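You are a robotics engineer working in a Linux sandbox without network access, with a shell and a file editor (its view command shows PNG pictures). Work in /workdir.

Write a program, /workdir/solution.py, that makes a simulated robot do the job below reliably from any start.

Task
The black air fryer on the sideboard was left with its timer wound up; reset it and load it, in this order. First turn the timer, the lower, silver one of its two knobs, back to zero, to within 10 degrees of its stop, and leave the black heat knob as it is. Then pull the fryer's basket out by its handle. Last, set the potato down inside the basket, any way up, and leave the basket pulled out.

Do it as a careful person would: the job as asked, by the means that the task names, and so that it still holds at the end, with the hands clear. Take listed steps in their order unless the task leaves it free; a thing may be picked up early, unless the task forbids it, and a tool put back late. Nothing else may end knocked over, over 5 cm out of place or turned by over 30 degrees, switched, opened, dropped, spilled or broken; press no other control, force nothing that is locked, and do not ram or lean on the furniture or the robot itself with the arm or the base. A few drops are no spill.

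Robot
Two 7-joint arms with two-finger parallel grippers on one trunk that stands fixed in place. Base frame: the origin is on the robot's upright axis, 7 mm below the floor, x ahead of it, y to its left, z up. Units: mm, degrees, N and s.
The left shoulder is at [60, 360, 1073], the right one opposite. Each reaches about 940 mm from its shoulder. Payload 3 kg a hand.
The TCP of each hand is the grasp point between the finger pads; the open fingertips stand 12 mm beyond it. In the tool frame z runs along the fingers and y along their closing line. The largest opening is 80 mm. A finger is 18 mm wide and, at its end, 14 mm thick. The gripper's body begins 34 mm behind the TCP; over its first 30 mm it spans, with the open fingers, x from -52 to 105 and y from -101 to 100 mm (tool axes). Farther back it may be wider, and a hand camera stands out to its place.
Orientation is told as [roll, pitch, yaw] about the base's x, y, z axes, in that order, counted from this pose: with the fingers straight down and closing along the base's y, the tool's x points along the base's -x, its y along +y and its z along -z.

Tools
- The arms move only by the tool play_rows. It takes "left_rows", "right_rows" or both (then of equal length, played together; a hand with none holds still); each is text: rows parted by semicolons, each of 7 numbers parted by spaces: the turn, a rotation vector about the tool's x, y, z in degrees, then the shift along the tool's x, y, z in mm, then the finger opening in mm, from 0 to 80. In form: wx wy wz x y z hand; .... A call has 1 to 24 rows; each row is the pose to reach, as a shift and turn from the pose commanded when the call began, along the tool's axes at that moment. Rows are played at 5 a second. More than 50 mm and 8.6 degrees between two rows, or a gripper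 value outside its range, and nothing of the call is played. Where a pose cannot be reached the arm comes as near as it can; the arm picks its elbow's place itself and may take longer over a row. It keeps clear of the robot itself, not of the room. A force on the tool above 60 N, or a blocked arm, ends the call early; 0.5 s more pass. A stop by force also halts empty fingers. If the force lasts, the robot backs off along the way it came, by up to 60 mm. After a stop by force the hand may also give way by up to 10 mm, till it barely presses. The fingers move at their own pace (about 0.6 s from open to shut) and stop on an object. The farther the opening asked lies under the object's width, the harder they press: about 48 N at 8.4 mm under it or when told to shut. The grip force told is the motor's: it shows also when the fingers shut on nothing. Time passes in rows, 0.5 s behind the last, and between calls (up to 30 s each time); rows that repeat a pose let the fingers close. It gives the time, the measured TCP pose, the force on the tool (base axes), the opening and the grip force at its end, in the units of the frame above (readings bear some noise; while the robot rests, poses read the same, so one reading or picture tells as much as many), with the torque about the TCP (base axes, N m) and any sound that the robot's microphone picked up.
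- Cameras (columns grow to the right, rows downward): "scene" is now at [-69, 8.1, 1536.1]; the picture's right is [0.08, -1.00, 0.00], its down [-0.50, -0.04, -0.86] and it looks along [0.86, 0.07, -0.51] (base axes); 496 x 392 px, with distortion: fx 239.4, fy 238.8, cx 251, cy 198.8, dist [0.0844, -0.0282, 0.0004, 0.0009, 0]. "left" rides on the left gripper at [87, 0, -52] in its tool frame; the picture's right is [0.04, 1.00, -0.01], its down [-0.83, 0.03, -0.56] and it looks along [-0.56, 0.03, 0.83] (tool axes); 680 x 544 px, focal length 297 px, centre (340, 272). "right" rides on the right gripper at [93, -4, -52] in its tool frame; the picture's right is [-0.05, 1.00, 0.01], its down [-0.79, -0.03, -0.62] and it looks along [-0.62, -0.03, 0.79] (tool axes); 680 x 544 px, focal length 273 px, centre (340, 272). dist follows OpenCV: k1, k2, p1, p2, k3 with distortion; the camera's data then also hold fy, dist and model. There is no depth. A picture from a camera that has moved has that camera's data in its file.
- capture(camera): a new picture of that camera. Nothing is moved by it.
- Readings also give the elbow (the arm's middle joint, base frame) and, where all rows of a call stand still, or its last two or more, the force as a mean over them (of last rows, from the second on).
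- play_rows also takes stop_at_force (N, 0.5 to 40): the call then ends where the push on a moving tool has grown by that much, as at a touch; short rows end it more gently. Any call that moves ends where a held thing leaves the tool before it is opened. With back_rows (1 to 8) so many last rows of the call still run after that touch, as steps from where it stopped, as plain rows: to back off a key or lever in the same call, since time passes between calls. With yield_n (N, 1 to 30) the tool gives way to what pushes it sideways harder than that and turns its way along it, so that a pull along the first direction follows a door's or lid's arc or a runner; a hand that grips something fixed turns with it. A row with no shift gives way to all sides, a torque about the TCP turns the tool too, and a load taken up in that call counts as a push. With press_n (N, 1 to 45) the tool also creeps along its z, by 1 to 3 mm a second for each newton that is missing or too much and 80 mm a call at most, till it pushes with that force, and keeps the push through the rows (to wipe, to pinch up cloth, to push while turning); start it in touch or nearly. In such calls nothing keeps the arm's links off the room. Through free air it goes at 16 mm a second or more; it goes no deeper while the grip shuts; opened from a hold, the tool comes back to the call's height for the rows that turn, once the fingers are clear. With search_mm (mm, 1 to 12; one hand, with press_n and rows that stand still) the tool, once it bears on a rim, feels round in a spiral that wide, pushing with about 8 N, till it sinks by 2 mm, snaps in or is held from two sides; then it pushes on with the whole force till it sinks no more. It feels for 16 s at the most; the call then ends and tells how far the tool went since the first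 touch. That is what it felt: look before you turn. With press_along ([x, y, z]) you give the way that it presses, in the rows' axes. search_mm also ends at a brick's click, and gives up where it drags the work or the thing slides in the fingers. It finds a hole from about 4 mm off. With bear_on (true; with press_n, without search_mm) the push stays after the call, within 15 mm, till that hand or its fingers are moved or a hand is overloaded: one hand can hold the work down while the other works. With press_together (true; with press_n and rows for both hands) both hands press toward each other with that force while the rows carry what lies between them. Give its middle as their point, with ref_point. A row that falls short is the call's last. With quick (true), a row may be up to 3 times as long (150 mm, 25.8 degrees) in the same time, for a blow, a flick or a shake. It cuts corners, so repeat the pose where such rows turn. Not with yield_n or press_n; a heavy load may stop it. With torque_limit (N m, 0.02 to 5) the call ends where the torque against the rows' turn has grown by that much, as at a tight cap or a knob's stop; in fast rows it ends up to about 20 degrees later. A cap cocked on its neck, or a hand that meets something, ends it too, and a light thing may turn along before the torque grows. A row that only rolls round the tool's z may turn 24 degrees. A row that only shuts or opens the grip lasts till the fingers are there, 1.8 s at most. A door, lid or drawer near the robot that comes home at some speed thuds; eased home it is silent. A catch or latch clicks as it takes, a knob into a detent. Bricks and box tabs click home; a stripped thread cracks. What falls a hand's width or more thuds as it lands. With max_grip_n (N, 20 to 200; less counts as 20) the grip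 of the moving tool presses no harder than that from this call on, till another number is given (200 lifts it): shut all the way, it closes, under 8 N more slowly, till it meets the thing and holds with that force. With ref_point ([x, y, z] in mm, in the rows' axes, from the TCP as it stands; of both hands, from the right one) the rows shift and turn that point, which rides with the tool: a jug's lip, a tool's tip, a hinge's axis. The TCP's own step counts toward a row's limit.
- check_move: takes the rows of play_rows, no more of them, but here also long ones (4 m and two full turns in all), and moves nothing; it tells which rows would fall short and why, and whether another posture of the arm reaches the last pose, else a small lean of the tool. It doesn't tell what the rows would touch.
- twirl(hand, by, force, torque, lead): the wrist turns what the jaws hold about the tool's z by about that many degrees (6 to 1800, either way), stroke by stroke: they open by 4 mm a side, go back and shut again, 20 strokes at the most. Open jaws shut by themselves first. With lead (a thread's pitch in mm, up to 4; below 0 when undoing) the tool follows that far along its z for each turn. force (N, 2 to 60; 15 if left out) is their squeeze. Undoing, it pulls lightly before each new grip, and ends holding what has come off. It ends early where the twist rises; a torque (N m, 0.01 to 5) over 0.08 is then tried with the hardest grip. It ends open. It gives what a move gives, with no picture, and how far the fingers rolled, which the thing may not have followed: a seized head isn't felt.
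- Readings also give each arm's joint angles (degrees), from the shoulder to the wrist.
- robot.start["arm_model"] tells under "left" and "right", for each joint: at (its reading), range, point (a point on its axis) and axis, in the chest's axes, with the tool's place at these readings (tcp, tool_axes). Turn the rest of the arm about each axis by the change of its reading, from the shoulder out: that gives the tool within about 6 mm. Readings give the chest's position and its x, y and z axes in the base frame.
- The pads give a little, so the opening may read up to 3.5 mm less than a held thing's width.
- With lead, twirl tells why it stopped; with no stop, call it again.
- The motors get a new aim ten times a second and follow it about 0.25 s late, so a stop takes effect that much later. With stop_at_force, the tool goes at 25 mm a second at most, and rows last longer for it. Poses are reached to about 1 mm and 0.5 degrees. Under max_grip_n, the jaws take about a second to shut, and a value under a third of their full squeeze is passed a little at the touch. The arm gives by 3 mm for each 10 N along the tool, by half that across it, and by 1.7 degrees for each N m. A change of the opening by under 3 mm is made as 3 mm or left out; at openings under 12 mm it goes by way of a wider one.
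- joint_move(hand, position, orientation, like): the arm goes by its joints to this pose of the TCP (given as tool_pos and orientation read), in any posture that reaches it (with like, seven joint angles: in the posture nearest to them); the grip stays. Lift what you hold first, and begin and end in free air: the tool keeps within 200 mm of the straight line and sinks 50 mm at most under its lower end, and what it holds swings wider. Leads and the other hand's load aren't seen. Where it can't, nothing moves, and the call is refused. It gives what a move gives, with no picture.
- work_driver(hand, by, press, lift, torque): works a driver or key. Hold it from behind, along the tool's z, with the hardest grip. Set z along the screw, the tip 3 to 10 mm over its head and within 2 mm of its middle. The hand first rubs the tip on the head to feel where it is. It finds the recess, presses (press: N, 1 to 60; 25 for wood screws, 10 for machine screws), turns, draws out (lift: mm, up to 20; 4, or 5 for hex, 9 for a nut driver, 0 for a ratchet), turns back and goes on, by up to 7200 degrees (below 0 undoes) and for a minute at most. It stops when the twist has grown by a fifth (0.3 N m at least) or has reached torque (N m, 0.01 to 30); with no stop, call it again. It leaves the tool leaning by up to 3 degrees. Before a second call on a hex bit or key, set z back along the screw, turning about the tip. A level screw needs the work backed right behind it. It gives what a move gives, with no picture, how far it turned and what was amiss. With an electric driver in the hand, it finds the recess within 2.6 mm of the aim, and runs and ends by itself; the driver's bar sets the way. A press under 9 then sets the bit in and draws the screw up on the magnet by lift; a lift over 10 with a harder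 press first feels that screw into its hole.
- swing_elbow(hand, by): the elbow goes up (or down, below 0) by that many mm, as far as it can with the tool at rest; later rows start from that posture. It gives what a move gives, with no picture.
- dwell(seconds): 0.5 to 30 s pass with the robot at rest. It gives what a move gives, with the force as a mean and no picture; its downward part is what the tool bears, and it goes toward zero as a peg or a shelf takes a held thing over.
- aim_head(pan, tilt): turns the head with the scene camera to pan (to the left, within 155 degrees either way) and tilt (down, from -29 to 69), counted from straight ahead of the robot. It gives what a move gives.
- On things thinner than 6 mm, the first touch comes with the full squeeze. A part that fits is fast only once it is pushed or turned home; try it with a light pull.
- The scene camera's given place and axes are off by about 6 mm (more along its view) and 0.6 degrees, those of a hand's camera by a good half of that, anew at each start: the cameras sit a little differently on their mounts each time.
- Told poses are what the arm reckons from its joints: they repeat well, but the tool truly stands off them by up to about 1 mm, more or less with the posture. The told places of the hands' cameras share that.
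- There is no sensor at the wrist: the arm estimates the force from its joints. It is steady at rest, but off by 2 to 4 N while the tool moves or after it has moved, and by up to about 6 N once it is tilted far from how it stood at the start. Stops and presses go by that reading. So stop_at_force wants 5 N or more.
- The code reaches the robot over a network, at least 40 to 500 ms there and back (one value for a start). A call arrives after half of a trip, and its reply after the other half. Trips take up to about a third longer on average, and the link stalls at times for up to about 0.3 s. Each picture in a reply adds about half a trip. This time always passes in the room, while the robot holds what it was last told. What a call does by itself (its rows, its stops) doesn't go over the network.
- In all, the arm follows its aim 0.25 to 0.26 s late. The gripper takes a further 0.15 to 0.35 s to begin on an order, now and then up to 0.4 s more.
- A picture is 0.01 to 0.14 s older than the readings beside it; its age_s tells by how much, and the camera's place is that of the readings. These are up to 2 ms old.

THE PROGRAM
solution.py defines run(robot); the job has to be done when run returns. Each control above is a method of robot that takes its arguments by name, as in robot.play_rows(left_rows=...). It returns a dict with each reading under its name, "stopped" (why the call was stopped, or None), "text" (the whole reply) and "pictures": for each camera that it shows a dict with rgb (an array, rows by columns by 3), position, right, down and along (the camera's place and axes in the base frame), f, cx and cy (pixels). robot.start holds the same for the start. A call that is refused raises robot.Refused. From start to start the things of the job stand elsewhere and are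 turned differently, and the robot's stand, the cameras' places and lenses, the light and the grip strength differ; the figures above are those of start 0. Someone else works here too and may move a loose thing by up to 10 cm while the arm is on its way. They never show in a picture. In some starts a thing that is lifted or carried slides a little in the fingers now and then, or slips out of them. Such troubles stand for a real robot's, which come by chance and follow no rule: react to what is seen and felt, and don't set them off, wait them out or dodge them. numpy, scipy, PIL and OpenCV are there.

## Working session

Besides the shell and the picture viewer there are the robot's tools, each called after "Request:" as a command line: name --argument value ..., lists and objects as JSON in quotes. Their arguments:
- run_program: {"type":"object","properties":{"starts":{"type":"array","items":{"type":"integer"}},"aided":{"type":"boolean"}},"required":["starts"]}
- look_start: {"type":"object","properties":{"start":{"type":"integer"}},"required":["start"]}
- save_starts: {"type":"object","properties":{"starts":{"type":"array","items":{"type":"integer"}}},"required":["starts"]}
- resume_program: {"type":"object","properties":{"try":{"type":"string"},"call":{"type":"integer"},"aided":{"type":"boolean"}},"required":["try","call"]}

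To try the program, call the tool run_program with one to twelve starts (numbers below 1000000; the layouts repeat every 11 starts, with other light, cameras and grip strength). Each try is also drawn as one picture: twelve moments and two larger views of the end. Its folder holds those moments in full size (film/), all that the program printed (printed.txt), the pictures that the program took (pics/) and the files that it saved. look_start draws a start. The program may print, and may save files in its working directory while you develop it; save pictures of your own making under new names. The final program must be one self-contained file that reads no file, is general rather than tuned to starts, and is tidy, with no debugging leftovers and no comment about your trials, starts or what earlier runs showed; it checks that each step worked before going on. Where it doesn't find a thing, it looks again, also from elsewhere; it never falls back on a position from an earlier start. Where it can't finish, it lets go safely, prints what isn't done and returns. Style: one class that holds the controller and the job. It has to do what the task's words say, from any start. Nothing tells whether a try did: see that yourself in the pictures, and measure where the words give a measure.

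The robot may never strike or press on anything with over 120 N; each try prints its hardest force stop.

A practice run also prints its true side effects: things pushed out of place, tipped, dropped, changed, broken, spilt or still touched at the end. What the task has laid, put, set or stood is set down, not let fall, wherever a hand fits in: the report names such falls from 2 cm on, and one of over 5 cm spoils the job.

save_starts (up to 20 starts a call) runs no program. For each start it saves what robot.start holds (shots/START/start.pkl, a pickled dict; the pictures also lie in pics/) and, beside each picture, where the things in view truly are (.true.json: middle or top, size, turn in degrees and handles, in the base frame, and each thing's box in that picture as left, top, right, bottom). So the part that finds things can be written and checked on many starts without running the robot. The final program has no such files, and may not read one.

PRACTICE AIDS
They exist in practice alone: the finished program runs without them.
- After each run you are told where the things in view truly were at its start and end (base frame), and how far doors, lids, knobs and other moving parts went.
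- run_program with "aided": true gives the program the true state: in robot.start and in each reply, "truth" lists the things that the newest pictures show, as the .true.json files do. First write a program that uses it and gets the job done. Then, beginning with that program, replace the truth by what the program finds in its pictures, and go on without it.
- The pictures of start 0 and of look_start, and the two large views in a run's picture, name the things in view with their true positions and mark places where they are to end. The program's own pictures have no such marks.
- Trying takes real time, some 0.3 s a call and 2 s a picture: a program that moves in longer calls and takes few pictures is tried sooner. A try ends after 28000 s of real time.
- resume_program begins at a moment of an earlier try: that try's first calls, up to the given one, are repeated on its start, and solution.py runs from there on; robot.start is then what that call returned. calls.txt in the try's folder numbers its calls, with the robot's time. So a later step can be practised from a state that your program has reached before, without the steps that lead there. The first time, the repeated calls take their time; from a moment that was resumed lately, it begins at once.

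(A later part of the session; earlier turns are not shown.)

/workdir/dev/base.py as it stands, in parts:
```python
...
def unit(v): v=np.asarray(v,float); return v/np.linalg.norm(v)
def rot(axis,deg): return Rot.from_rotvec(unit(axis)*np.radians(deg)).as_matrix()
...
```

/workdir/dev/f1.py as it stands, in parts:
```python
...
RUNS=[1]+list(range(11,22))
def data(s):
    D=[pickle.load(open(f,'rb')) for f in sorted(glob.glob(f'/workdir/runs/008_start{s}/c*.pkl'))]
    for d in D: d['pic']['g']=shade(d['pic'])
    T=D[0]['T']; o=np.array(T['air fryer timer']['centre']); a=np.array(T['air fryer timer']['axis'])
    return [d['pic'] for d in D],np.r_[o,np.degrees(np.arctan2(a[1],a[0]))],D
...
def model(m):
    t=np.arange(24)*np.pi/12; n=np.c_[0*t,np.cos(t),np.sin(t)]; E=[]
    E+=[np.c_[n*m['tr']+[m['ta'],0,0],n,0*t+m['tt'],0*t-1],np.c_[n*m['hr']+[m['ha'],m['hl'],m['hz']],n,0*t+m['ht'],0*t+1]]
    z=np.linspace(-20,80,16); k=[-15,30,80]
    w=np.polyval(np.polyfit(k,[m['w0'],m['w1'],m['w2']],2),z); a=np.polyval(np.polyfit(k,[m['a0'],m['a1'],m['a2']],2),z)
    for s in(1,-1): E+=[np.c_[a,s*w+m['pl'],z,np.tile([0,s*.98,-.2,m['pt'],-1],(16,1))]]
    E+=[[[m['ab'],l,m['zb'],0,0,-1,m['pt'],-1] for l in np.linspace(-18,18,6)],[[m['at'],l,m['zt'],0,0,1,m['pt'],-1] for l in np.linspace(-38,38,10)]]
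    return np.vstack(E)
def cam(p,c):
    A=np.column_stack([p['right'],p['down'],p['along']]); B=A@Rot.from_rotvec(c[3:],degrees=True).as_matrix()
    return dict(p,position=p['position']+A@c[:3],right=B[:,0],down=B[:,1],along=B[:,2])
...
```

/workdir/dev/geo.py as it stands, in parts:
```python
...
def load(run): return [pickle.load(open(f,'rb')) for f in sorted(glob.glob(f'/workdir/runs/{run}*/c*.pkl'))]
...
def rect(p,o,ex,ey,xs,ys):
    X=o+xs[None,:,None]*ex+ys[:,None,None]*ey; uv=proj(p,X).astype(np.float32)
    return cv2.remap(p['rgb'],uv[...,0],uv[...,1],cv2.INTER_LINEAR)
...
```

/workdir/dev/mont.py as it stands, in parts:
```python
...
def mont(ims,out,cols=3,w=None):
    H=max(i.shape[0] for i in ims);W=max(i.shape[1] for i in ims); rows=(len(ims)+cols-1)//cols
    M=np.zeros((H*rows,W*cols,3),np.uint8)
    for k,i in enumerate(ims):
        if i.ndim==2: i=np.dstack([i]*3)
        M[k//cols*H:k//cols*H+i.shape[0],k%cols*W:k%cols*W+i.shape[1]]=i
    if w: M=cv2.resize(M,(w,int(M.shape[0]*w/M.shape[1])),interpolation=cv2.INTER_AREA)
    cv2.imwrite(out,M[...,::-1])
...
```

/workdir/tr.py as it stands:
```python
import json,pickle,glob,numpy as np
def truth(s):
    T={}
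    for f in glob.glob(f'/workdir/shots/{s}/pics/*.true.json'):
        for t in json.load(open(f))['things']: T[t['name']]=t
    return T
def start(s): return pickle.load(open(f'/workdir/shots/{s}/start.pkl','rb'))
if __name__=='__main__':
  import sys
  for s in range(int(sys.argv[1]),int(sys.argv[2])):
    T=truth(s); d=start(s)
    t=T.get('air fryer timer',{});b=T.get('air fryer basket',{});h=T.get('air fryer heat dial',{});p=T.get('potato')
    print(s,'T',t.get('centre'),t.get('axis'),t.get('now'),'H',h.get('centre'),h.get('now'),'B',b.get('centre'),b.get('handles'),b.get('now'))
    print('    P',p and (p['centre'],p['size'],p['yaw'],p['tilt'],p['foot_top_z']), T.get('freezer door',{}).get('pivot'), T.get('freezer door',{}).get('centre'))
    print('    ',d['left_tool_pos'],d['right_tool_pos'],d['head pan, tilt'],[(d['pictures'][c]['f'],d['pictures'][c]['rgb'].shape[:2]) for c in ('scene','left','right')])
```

View /workdir/m.png

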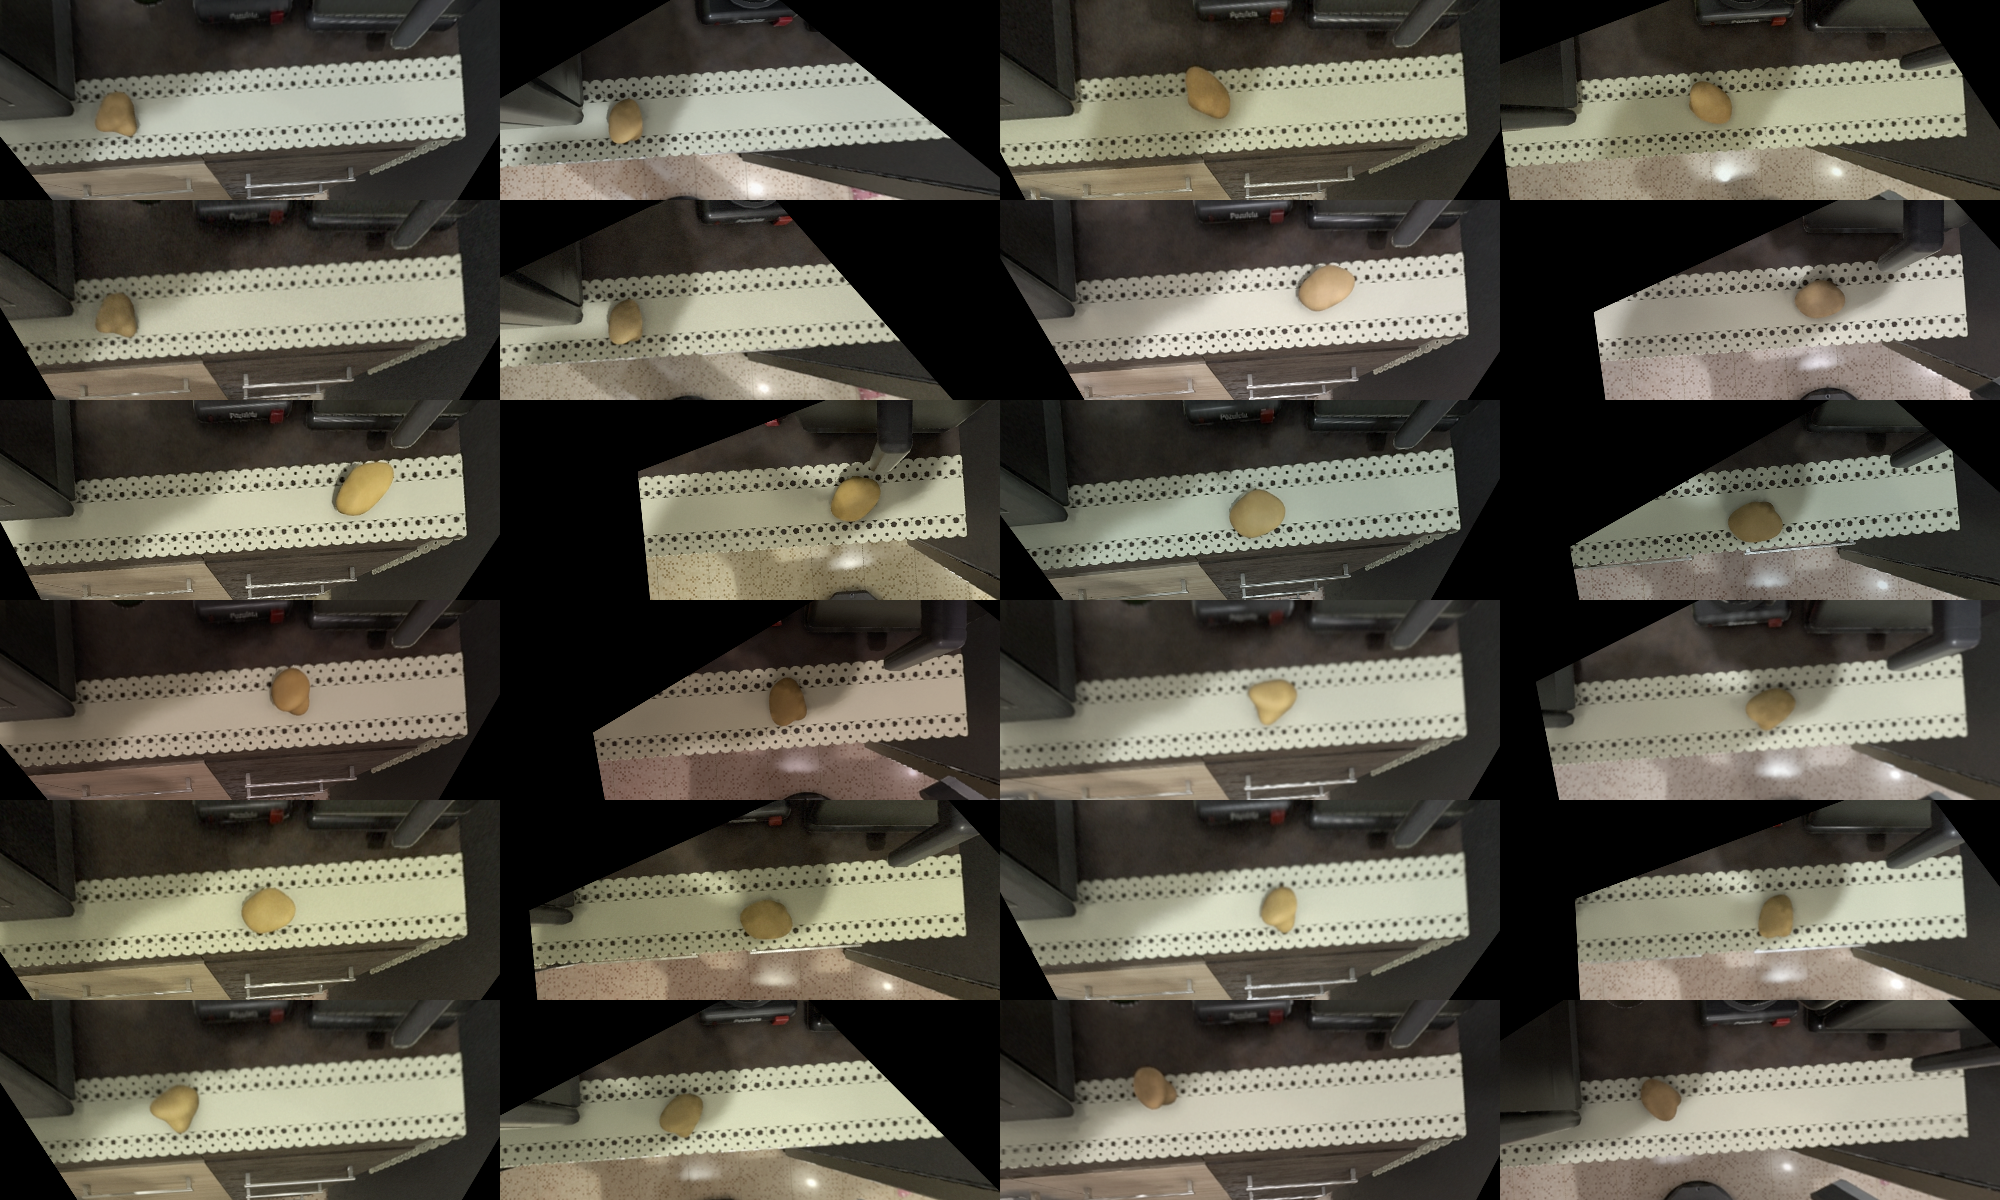

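```bash
cd /workdir && cat > dev/p2.py <<'EOF'
from f1 import *
m,X=pickle.load(open('dev/model.pkl','rb')); ims=[]
for s,x in zip(RUNS,X):
    ps,t,D=data(s); F=rot(UP,x[3]); T=D[0]['T']['potato']; P=np.array(T['centre']); print(s,(P-x[:3])@F,{k:v for k,v in T.items() if k not in('name','box','centre')})
    for i in (1,3,7,8,9,10):
        if i>=len(ps): ims.append(np.zeros((160,160,3),np.uint8)); continue
        p=cam(ps[i],x[4:]); v=unit(P-p['position']); ex=unit(np.cross(v,UP)) if i<9 else -F[:,1]; ey=np.cross(v,ex); g=np.arange(-56,56,.7)
        ims.append(gam(rect(p,P,ex,ey,g,g),.8))
mont(ims,'m.png',12)
EOF
python3 dev/p2.py
```

```text
1 [-114.6  398.6 -197.9] {'size': [53.0, 72.0, 43.0], 'yaw': 129.0, 'tilt': 21, 'foot_top_z': [836.0, 906.0]}
11 [ -86.9  264.  -197.7] {'size': [55.0, 75.0, 42.0], 'yaw': -41.0, 'tilt': 12, 'foot_top_z': [855.0, 914.0]}
12 [-115.8  397.5 -197.7] {'size': [53.0, 72.0, 43.0], 'yaw': 128.0, 'tilt': 22, 'foot_top_z': [836.0, 906.0]}
13 [ -78.3   90.1 -195.5] {'size': [56.0, 77.0, 45.0], 'yaw': -173.0, 'tilt': 12, 'foot_top_z': [840.0, 904.0]}
14 [ -77.2   35.1 -197.2] {'size': [60.0, 82.0, 43.0], 'yaw': -141.0, 'tilt': 11, 'foot_top_z': [851.0, 913.0]}
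15 [-114.   192.6 -195.3] {'size': [61.0, 83.0, 46.0], 'yaw': -169.0, 'tilt': 18, 'foot_top_z': [840.0, 914.0]}
16 [ -82.9  140.  -195.8] {'size': [56.0, 76.0, 49.0], 'yaw': 106.0, 'tilt': 22, 'foot_top_z': [838.0, 916.0]}
17 [ -92.6  165.  -195.2] {'size': [57.0, 77.0, 49.0], 'yaw': 35.0, 'tilt': 21, 'foot_top_z': [850.0, 927.0]}
18 [-111.9  174.4 -195.6] {'size': [59.0, 81.0, 47.0], 'yaw': -176.0, 'tilt': 12, 'foot_top_z': [852.0, 918.0]}
19 [-106.8  158.2 -196. ] {'size': [53.0, 72.0, 45.0], 'yaw': 80.0, 'tilt': 22, 'foot_top_z': [847.0, 919.0]}
20 [-105.6  307.9 -196.5] {'size': [55.0, 75.0, 48.0], 'yaw': 55.0, 'tilt': 22, 'foot_top_z': [843.0, 919.0]}
21 [ -77.4  345.2 -196.4] {'size': [52.0, 72.0, 44.0], 'yaw': 136.0, 'tilt': 23, 'foot_top_z': [838.0, 908.0]}
```

View /workdir/m.png

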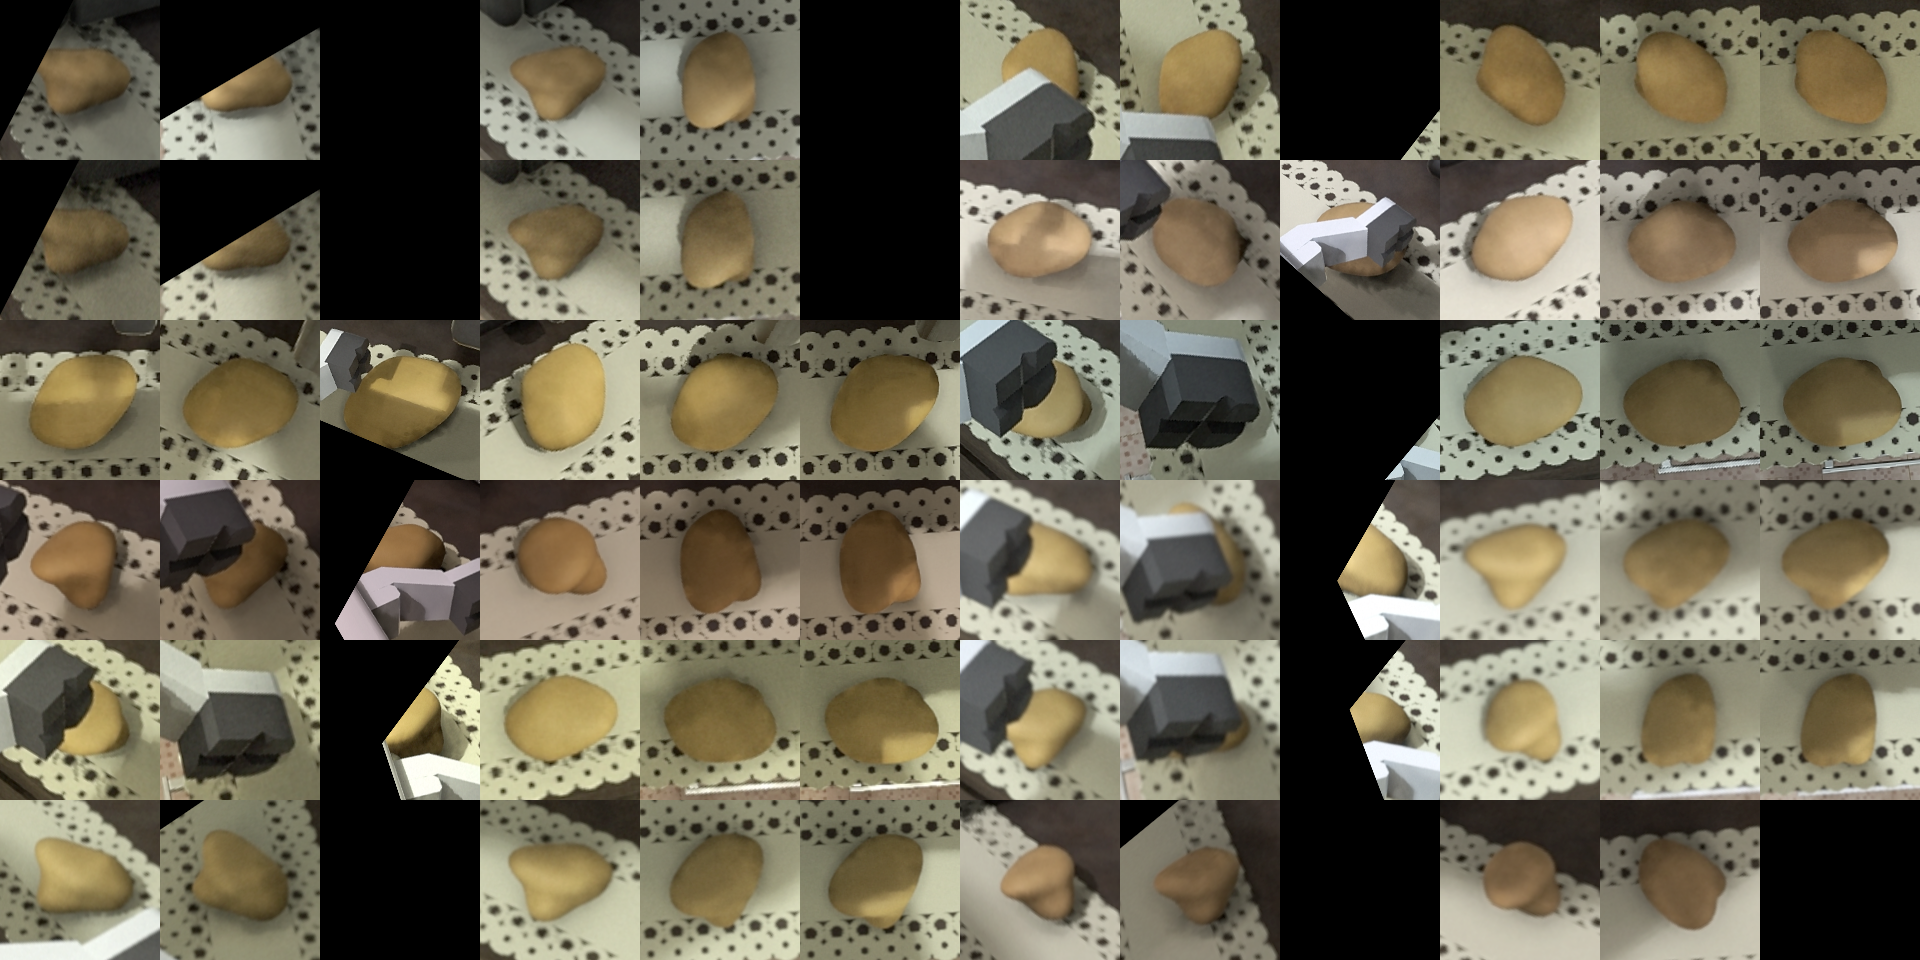

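```bash
cd /workdir && cut -c1-130 runs/008_start11/printed.txt | head -13; cut -c1-130 runs/008_start12/printed.txt | head -13;  cut -c1-150 runs/007*/printed.txt | head -24; grep -l check_move runs/*/solution.py; python3 -c "
from tr import *
for s in (1,12,23,34,3,14,25,36,10,21,32): print(s,truth(s)['potato'])
print(start(0)['arm_model']['left']['range'])"
```

```text
 [-220.1   29.7   19.7] [  29.   15.   12.  116. -130.   56.  -38.]  [] [ -87.2  263.5 -197. ]
 [-129.8  -49.8    9.9] [  31.   41.   20.   82. -118.   68.   18.]  [] [ -87.2  263.5 -197. ]
 [-129.9    0.3   70.2] [ 19.  27.  19.  88. -89.  32. -86.]  [] [ -87.2  263.5 -197. ]
 [-130.8   19.6   10.4] [  25.   28.    9.   94. -143.   33. -110.]  [] [ -87.2  263.5 -197. ]
 [-59.3   0.2  -0.5] [  21.   44.   17.   75. -141.   40.  -74.]  [] [ -87.2  263.5 -197. ]
 [-6.3 -0.2  0.9] [  22.   57.   17.   53. -137.   32.  -83.]  [] [ -87.2  263.5 -197. ]
 [-100.1    0.3   -1. ] [  16.   37.   24.   88. -143.   46.  -43.]  [] [ -87.2  263.5 -197. ]
 [-109.8   -0.2 -118.1] [  18.   46.   22.   90. -151.   55.  -35.]  [] [ -87.2  263.5 -197. ]
 [-199.7   49.7   41. ] [  11.   14.   24.  110. -131.   35.  -44.]  [] [ -87.2  263.5 -197. ]
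 [-190.4  199.7   40. ] [16. 24.  4. 77. -2. 78. 11.]  [] [ -87.2  263.5 -197. ]
 [-165.6  233.8   19.7] [  25.   19.   -9.   93.   -8.   53. -143.]  [] [ -87.2  263.5 -197. ]
 [-167.2  264.2  -64.5] [  16.   20.   -2.  109.   -3.   26. -173.]  [] [ -87.2  263.5 -197. ]
 [-220.    29.4   19.6] [ 26. -29.  12. 167. -93.  80. -40.]  [] [-117.4  396.8 -197. ]
 [-129.8  -49.1   10.8] [ 20.  -1.  10. 141. -92.  88.  36.]  [] [-117.4  396.8 -197. ]
 [-130.6   -0.6   69.7] [ 18. -29.  -4. 151. -85.  50. -68.]  [] [-117.4  396.8 -197. ]
 [-129.6   20.9   10. ] [  10.  -25.    2.  162. -123.   56. -110.]  [] [-117.4  396.8 -197. ]
 [-59.8  -0.6   0. ] [  11.   -9.   -1.  151. -127.   65.  -60.]  [] [-117.4  396.8 -197. ]
 [-6.6  0.6 -0.1] [   8.   -3.   -4.  144. -132.   62.  -58.]  [] [-117.4  396.8 -197. ]
 [-99.7  -0.2   0.1] [  14.  -13.    1.  156. -121.   68.  -31.]  [] [-117.4  396.8 -197. ]
 [-110.3   -0.6 -118.3] [  16.    8.    3.  155. -123.   81.  -15.]  [] [-117.4  396.8 -197. ]
 [-200.    50.7   40. ] [  21.  -45.    1.  171. -100.   58.  -54.]  [] [-117.4  396.8 -197. ]
 [-190.7  200.1   40.4] [ -6. -46. -12. 152.  -9.  73.  24.]  [] [-117.4  396.8 -197. ]
 [-195.9  367.1   20. ] [ -30.  -61.  -19.  167.  -27.   58. -149.]  [] [-117.4  396.8 -197. ]
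 [-150.    -0.4    0.1] F [-0.4  0.3  0.1] [  29.   19.   12.  115. -128.   60.  -38.]  []
 [ -64.7   -0.4 -117.8] F [-1.3  1.3  0.5] [  28.   40.    8.   98. -137.   61.  -31.]  []
 [ -34.8    0.4 -118.1] F [-1.1  1.5 -0.1] [  27.   44.    8.   92. -137.   58.  -32.]  []
 [ -35.     0.5 -118.1] F [-1.1  4.8  0.2] [  27.   44.    8.   92. -137.   58.  -33.]  []
 [-224.5    0.4 -118.2] F [0.1 8.  1. ] [  36.   25.   12.  125. -128.   75.  -26.]  []
 [-235.     0.3 -118. ] F [-1.   8.3  1.3] [  36.   25.   12.  126. -127.   76.  -26.] stopped in row 9 (left hand): the force on the tool changed  []
 [-235.     0.3 -117.9] F [-1.7  1.7 -0.6] [  36.   25.   12.  127. -127.   76.  -26.]  []
 [-284.8   -0.7 -118. ] F [-1.6  0.5 -0.9] [  39.   22.   15.  132. -123.   79.  -25.]  []
 [-285.3   -0.1   42.3] F [-0.7  0.1 -0.2] [  37.    0.   15.  133. -116.   65.  -40.]  []
 [-150.4    0.6   51. ] F [-1.1 -1.1  0.8] [  23.   14.   12.  104.  -44.   38. -113.]  []
 [-119.8   -0.6   -0.5] F [ 0.5 -0.  -0.6] [  17.   37.   20.   67.  -12.   78. -142.]  []
in [-119.8    0.1  -85.3] F [-2.  -1.2  0.8] [  16.   40.   19.   75.  -13.   67. -141.]  []
left wall [-120.6   75.5  -83.9] F [-0.4 -1.9  0.9] [   9.   32.   20.   88.  -12.   63. -145.] stopped in row 21 (left hand): the force on the tool c
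 [-120.1    0.7  -86.4] F [-0.  -0.1 -0.1] [  16.   40.   20.   75.  -14.   68. -140.]  []
right wall [-119.4  -74.5  -83.3] F [0.7 1.  2.1] [  24.   52.   20.   54.  -16.   76. -137.] stopped in row 21 (left hand): the force on the tool cha
 [-120.3   -0.6  -86. ] F [ 0.2 -1.9 -0.5] [  15.   40.   21.   75.  -14.   67. -140.]  []
rim by body [-120.3    0.5  -88.7] F [-0.2 -0.1  0.6] [  15.   40.   21.   75.  -14.   67. -140.] stopped in row 5 (left hand): the force on the tool 
 [-119.2   -1.1  -84.8] F [-1.2 -0.2 -0.4] [  16.   40.   20.   74.  -14.   68. -140.]  []
 [-120.2    0.6  -68.6] F [-0.2  0.2 -0.7] [  15.   39.   21.   74.  -14.   70. -140.]  []
front wall [-143.9   -0.   -68.5] F [ 1.6 -1.   0.1] [  15.   35.   22.   81.  -13.   67. -139.] stopped in row 14 (left hand): the force on the tool 
 [-120.1    0.5  -67. ] F [-0.4 -0.8  0.2] [  16.   39.   21.   73.  -14.   70. -140.]  []
 [-120.3   -0.5    0.3] F [-1.1 -0.1  0.5] [  16.   37.   22.   67.  -13.   78. -141.]  []
 [-80.5  19.5 -11.3] F [-0.1 -1.2 -0.2] [   3.   34.   31.   80.  -15.   56. -191.]  []
above [-62.8   8.5 -58. ] F [-0.3 -0.9  0. ] [   5.   41.   30.   76.  -18.   54. -190.]  []
1 {'name': 'potato', 'centre': [296.0, 676.0, 871.0], 'size': [53.0, 72.0, 43.0], 'yaw': 129.0, 'tilt': 21, 'foot_top_z': [836.0, 906.0], 'box': [516, 80, 566, 140]}
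12 {'name': 'potato', 'centre': [295.0, 674.0, 871.0], 'size': [53.0, 72.0, 43.0], 'yaw': 128.0, 'tilt': 22, 'foot_top_z': [836.0, 906.0], 'box': [495, 0, 552, 69]}
23 {'name': 'potato', 'centre': [296.0, 675.0, 871.0], 'size': [53.0, 72.0, 43.0], 'yaw': 128.0, 'tilt': 22, 'foot_top_z': [836.0, 906.0], 'box': [490, 0, 523, 13]}
34 {'name': 'potato', 'centre': [294.0, 674.0, 871.0], 'size': [53.0, 72.0, 43.0], 'yaw': 128.0, 'tilt': 22, 'foot_top_z': [836.0, 906.0], 'box': [420, 43, 460, 99]}
3 {'name': 'potato', 'centre': [719.0, -83.0, 882.0], 'size': [60.0, 82.0, 43.0], 'yaw': -141.0, 'tilt': 11, 'foot_top_z': [852.0, 913.0], 'box': [250, 260, 285, 288]}
14 {'name': 'potato', 'centre': [723.0, -83.0, 882.0], 'size': [60.0, 82.0, 43.0], 'yaw': -141.0, 'tilt': 11, 'foot_top_z': [851.0, 913.0], 'box': [246, 275, 283, 306]}
25 {'name': 'potato', 'centre': [722.0, -83.0, 882.0], 'size': [60.0, 82.0, 43.0], 'yaw': -140.0, 'tilt': 11, 'foot_top_z': [851.0, 913.0], 'box': [247, 253, 283, 283]}
36 {'name': 'potato', 'centre': [721.0, -83.0, 882.0], 'size': [60.0, 82.0, 43.0], 'yaw': -141.0, 'tilt': 11, 'foot_top_z': [851.0, 913.0], 'box': [219, 271, 257, 300]}
10 {'name': 'potato', 'centre': [716.0, 184.0, 873.0], 'size': [52.0, 72.0, 44.0], 'yaw': 138.0, 'tilt': 23, 'foot_top_z': [838.0, 908.0], 'box': [338, 247, 371, 274]}
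21 {'name': 'potato', 'centre': [716.0, 183.0, 873.0], 'size': [52.0, 72.0, 44.0], 'yaw': 136.0, 'tilt': 23, 'foot_top_z': [838.0, 908.0], 'box': [340, 268, 368, 292]}
32 {'name': 'potato', 'centre': [718.0, 182.0, 873.0], 'size': [52.0, 72.0, 44.0], 'yaw': 138.0, 'tilt': 17, 'foot_top_z': [840.0, 906.0], 'box': [333, 248, 364, 273]}
[[-164.0, 164.0], [-99.0, 99.0], [-164.0, 164.0], [6.0, 174.0], [-164.0, 164.0], [-33.0, 179.0], [-209.0, 119.0]]
```

```bash
cd /workdir && cat > dev/p3.py <<'EOF'
from f1 import *
np.set_printoptions(precision=2)
m,X=pickle.load(open('dev/model.pkl','rb')); ims=[]
for s,x in zip(RUNS,X):
    ps,t,D=data(s); F=rot(UP,x[3]); P=(np.array(D[0]['T']['potato']['centre'])-x[:3])@F
    for i in (8,9):
        p=cam(ps[i],x[4:]); xs=np.arange(600,-200,-1.6); ys=np.arange(80,-240,-1.6)
        im=rect(p,x[:3]-195*UP,F[:,1],F[:,0],xs,ys); l=np.log(cv2.GaussianBlur(im.astype(np.float32),(0,0),.8)+12)
        A,Lq=np.meshgrid(ys,xs,indexing='ij'); ok=im.any(2); d=np.hypot(A-P[0],Lq-P[1]); e=A+147+.07*Lq
        ch=np.dstack([l[...,0]-l[...,1],l[...,1]-l[...,2],l[...,0]]); run=ok&(d>50)&(abs(e-60)<15)&(Lq>-100)&(Lq<440); ref=np.median(ch[run],0); ch=ch-ref
        f=lambda k,q: np.percentile(ch[k&ok],q,axis=0)
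        print(s,ref,'run',f(run,98),'pot',f(d<20,5),f(d<20,50),'ctr',f((abs(e-160)<10)&(Lq>300)&(Lq<400),90),'front',f((abs(e+40)<10)&(Lq>260),90))
        ims.append(np.clip(np.dstack([(ch[...,0]+ch[...,1])*400,ch[...,1]*700,0*e]),0,255).astype(np.uint8))
mont(ims,'m.png',4)
EOF
python3 dev/p3.py
```

```text
1 [-0.03  0.08  5.24] run [0.01 0.02 0.03] pot [ 0.22  0.33 -0.59] [ 0.23  0.35 -0.48] ctr [ 0.14  0.05 -1.55] front [ 0.14  0.11 -0.31]
1 [-0.03  0.08  5.24] run [0.02 0.05 0.03] pot [ 0.2   0.32 -0.73] [ 0.22  0.34 -0.48] ctr [ 0.15  0.06 -1.57] front [ 0.19  0.06 -0.02]
11 [-0.01  0.2   5.23] run [0.04 0.07 0.05] pot [ 0.23  0.33 -0.48] [ 0.24  0.36 -0.36] ctr [ 0.13 -0.02 -1.17] front [ 0.15  0.1  -0.23]
11 [-0.01  0.2   5.21] run [0.04 0.08 0.04] pot [ 0.21  0.31 -0.42] [ 0.23  0.33 -0.28] ctr [ 0.14  0.02 -1.2 ] front [ 0.13 -0.01 -0.12]
12 [0.01 0.15 5.26] run [0.01 0.03 0.05] pot [ 0.16  0.27 -0.75] [ 0.17  0.29 -0.61] ctr [ 0.13  0.03 -1.58] front [ 0.15  0.08 -0.33]
12 [0.01 0.15 5.3 ] run [0.02 0.06 0.03] pot [ 0.15  0.26 -0.85] [ 0.17  0.28 -0.59] ctr [ 0.13  0.03 -1.62] front [ 0.11  0.05 -0.2 ]
13 [0.02 0.07 5.4 ] run [0.03 0.04 0.07] pot [ 0.15  0.18 -0.2 ] [ 0.16  0.2  -0.04] ctr [ 0.11  0.01 -1.46] front [ 0.14  0.09 -0.22]Traceback (most recent call last):
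  File "/workdir/dev/p3.py", line 12, in <module>
    print(s,ref,'run',f(run,98),'pot',f(d<20,5),f(d<20,50),'ctr',f((abs(e-160)<10)&(Lq>300)&(Lq<400),90),'front',f((abs(e+40)<10)&(Lq>260),90))
                                                                 ~^^^^^^^^^^^^^^^^^^^^^^^^^^^^^^^^^^^^^^
  File "/workdir/dev/p3.py", line 11, in <lambda>
    f=lambda k,q: np.percentile(ch[k&ok],q,axis=0)
                  ~~~~~~~~~~~~~^^^^^^^^^^^^^^^^^^^
    return _quantile_unchecked(
        a, q, axis, out, overwrite_input, method, keepdims, weights)
    return _ureduce(a,
                    func=_quantile_ureduce_func,
    ...<5 lines>...
                    overwrite_input=overwrite_input,
                    method=method)
    r = func(a, **kwargs)
    result = _quantile(arr,
                       quantiles=q,
    ...<2 lines>...
                       out=out,
                       weights=wgt)
    slices_having_nans = np.isnan(arr[-1, ...])
                                  ~~~^^^^^^^^^
IndexError: index -1 is out of bounds for axis 0 with size 0
```

View /workdir/m.png

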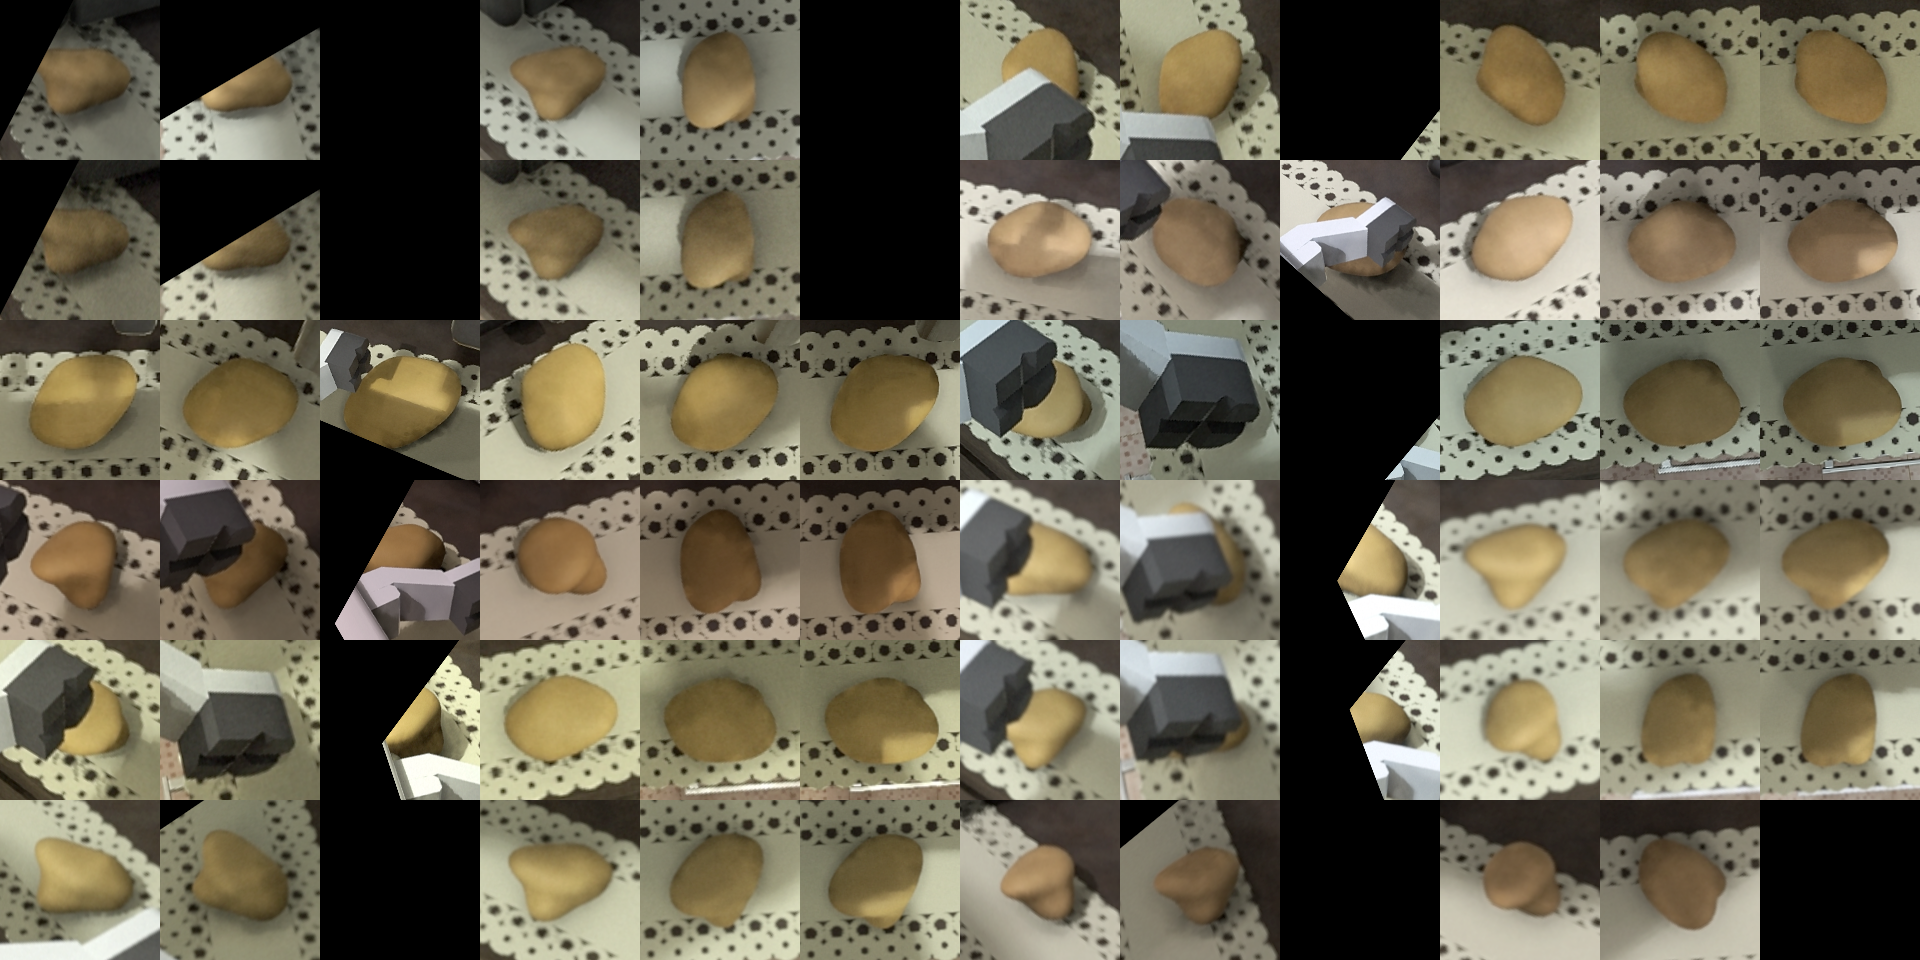

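```bash
cd /workdir && sed -i 's/f=lambda k,q: np.percentile(ch\[k&ok\],q,axis=0)/f=lambda k,q: np.percentile(ch[k\&ok],q,axis=0)[:2] if (k\&ok).any() else None/' dev/p3.py && python3 dev/p3.py
```

```text
1 [-0.03  0.08  5.24] run [0.01 0.02] pot [0.22 0.33] [0.23 0.35] ctr [0.14 0.05] front [0.14 0.11]
1 [-0.03  0.08  5.24] run [0.02 0.05] pot [0.2  0.32] [0.22 0.34] ctr [0.15 0.06] front [0.19 0.06]
11 [-0.01  0.2   5.23] run [0.04 0.07] pot [0.23 0.33] [0.24 0.36] ctr [ 0.13 -0.02] front [0.15 0.1 ]
11 [-0.01  0.2   5.21] run [0.04 0.08] pot [0.21 0.31] [0.23 0.33] ctr [0.14 0.02] front [ 0.13 -0.01]
12 [0.01 0.15 5.26] run [0.01 0.03] pot [0.16 0.27] [0.17 0.29] ctr [0.13 0.03] front [0.15 0.08]
12 [0.01 0.15 5.3 ] run [0.02 0.06] pot [0.15 0.26] [0.17 0.28] ctr [0.13 0.03] front [0.11 0.05]
13 [0.02 0.07 5.4 ] run [0.03 0.04] pot [0.15 0.18] [0.16 0.2 ] ctr [0.11 0.01] front [0.14 0.09]
13 [0.04 0.11 5.07] run [0.01 0.01] pot [0.16 0.17] [0.17 0.19] ctr None front [ 0.08 -0.04]
14 [0.01 0.18 5.3 ] run [0.02 0.05] pot [0.16 0.38] [0.16 0.42] ctr [0.12 0.02] front [0.13 0.08]
14 [0.02 0.22 5.01] run [0.01 0.01] pot [0.16 0.33] [0.17 0.36] ctr [ 0.11 -0.07] front [0.09 0.09]
15 [-0.07  0.11  5.07] run [0.03 0.06] pot [0.16 0.27] [0.18 0.31] ctr [0.14 0.04] front [0.13 0.08]
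15 [-0.06  0.11  4.98] run [0.03 0.06] pot [0.21 0.32] [0.22 0.34] ctr None front [ 0.17 -0.01]
16 [0.1  0.14 5.11] run [0.02 0.06] pot [0.19 0.34] [0.21 0.37] ctr [ 0.12 -0.01] front [0.15 0.04]
16 [0.12 0.2  4.82] run [0.01 0.01] pot [0.2 0.3] [0.21 0.32] ctr None front [ 0.17 -0.05]
17 [-0.01  0.11  5.3 ] run [0.03 0.04] pot [0.15 0.3 ] [0.15 0.34] ctr [0.11 0.04] front [0.13 0.08]
17 [0.02 0.15 5.07] run [0.01 0.02] pot [0.15 0.28] [0.17 0.3 ] ctr [0.11 0.01] front [ 0.1  -0.06]
18 [-0.    0.26  5.3 ] run [0.02 0.04] pot [0.14 0.3 ] [0.15 0.32] ctr [0.16 0.03] front [0.12 0.09]
18 [0.01 0.29 4.93] run [0.02 0.02] pot [0.16 0.29] [0.17 0.31] ctr [ 0.13 -0.02] front [ 0.2  -0.04]
19 [-0.02  0.13  5.34] run [0.03 0.06] pot [0.16 0.3 ] [0.16 0.35] ctr [0.13 0.01] front [0.14 0.1 ]
19 [0.   0.18 5.05] run [0.01 0.02] pot [0.17 0.28] [0.18 0.3 ] ctr None front [ 0.15 -0.04]
20 [-0.01  0.18  5.31] run [0.01 0.04] pot [0.14 0.3 ] [0.15 0.35] ctr [0.14 0.04] front [0.13 0.11]
20 [-0.01  0.18  5.33] run [0.02 0.05] pot [0.16 0.31] [0.17 0.34] ctr [0.15 0.05] front [0.17 0.09]
21 [0.02 0.11 5.29] run [0.01 0.04] pot [0.21 0.25] [0.22 0.26] ctr [0.13 0.04] front [0.14 0.06]
21 [0.02 0.11 5.3 ] run [0.02 0.05] pot [0.21 0.25] [0.22 0.27] ctr [0.14 0.03] front [0.14 0.04]
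```

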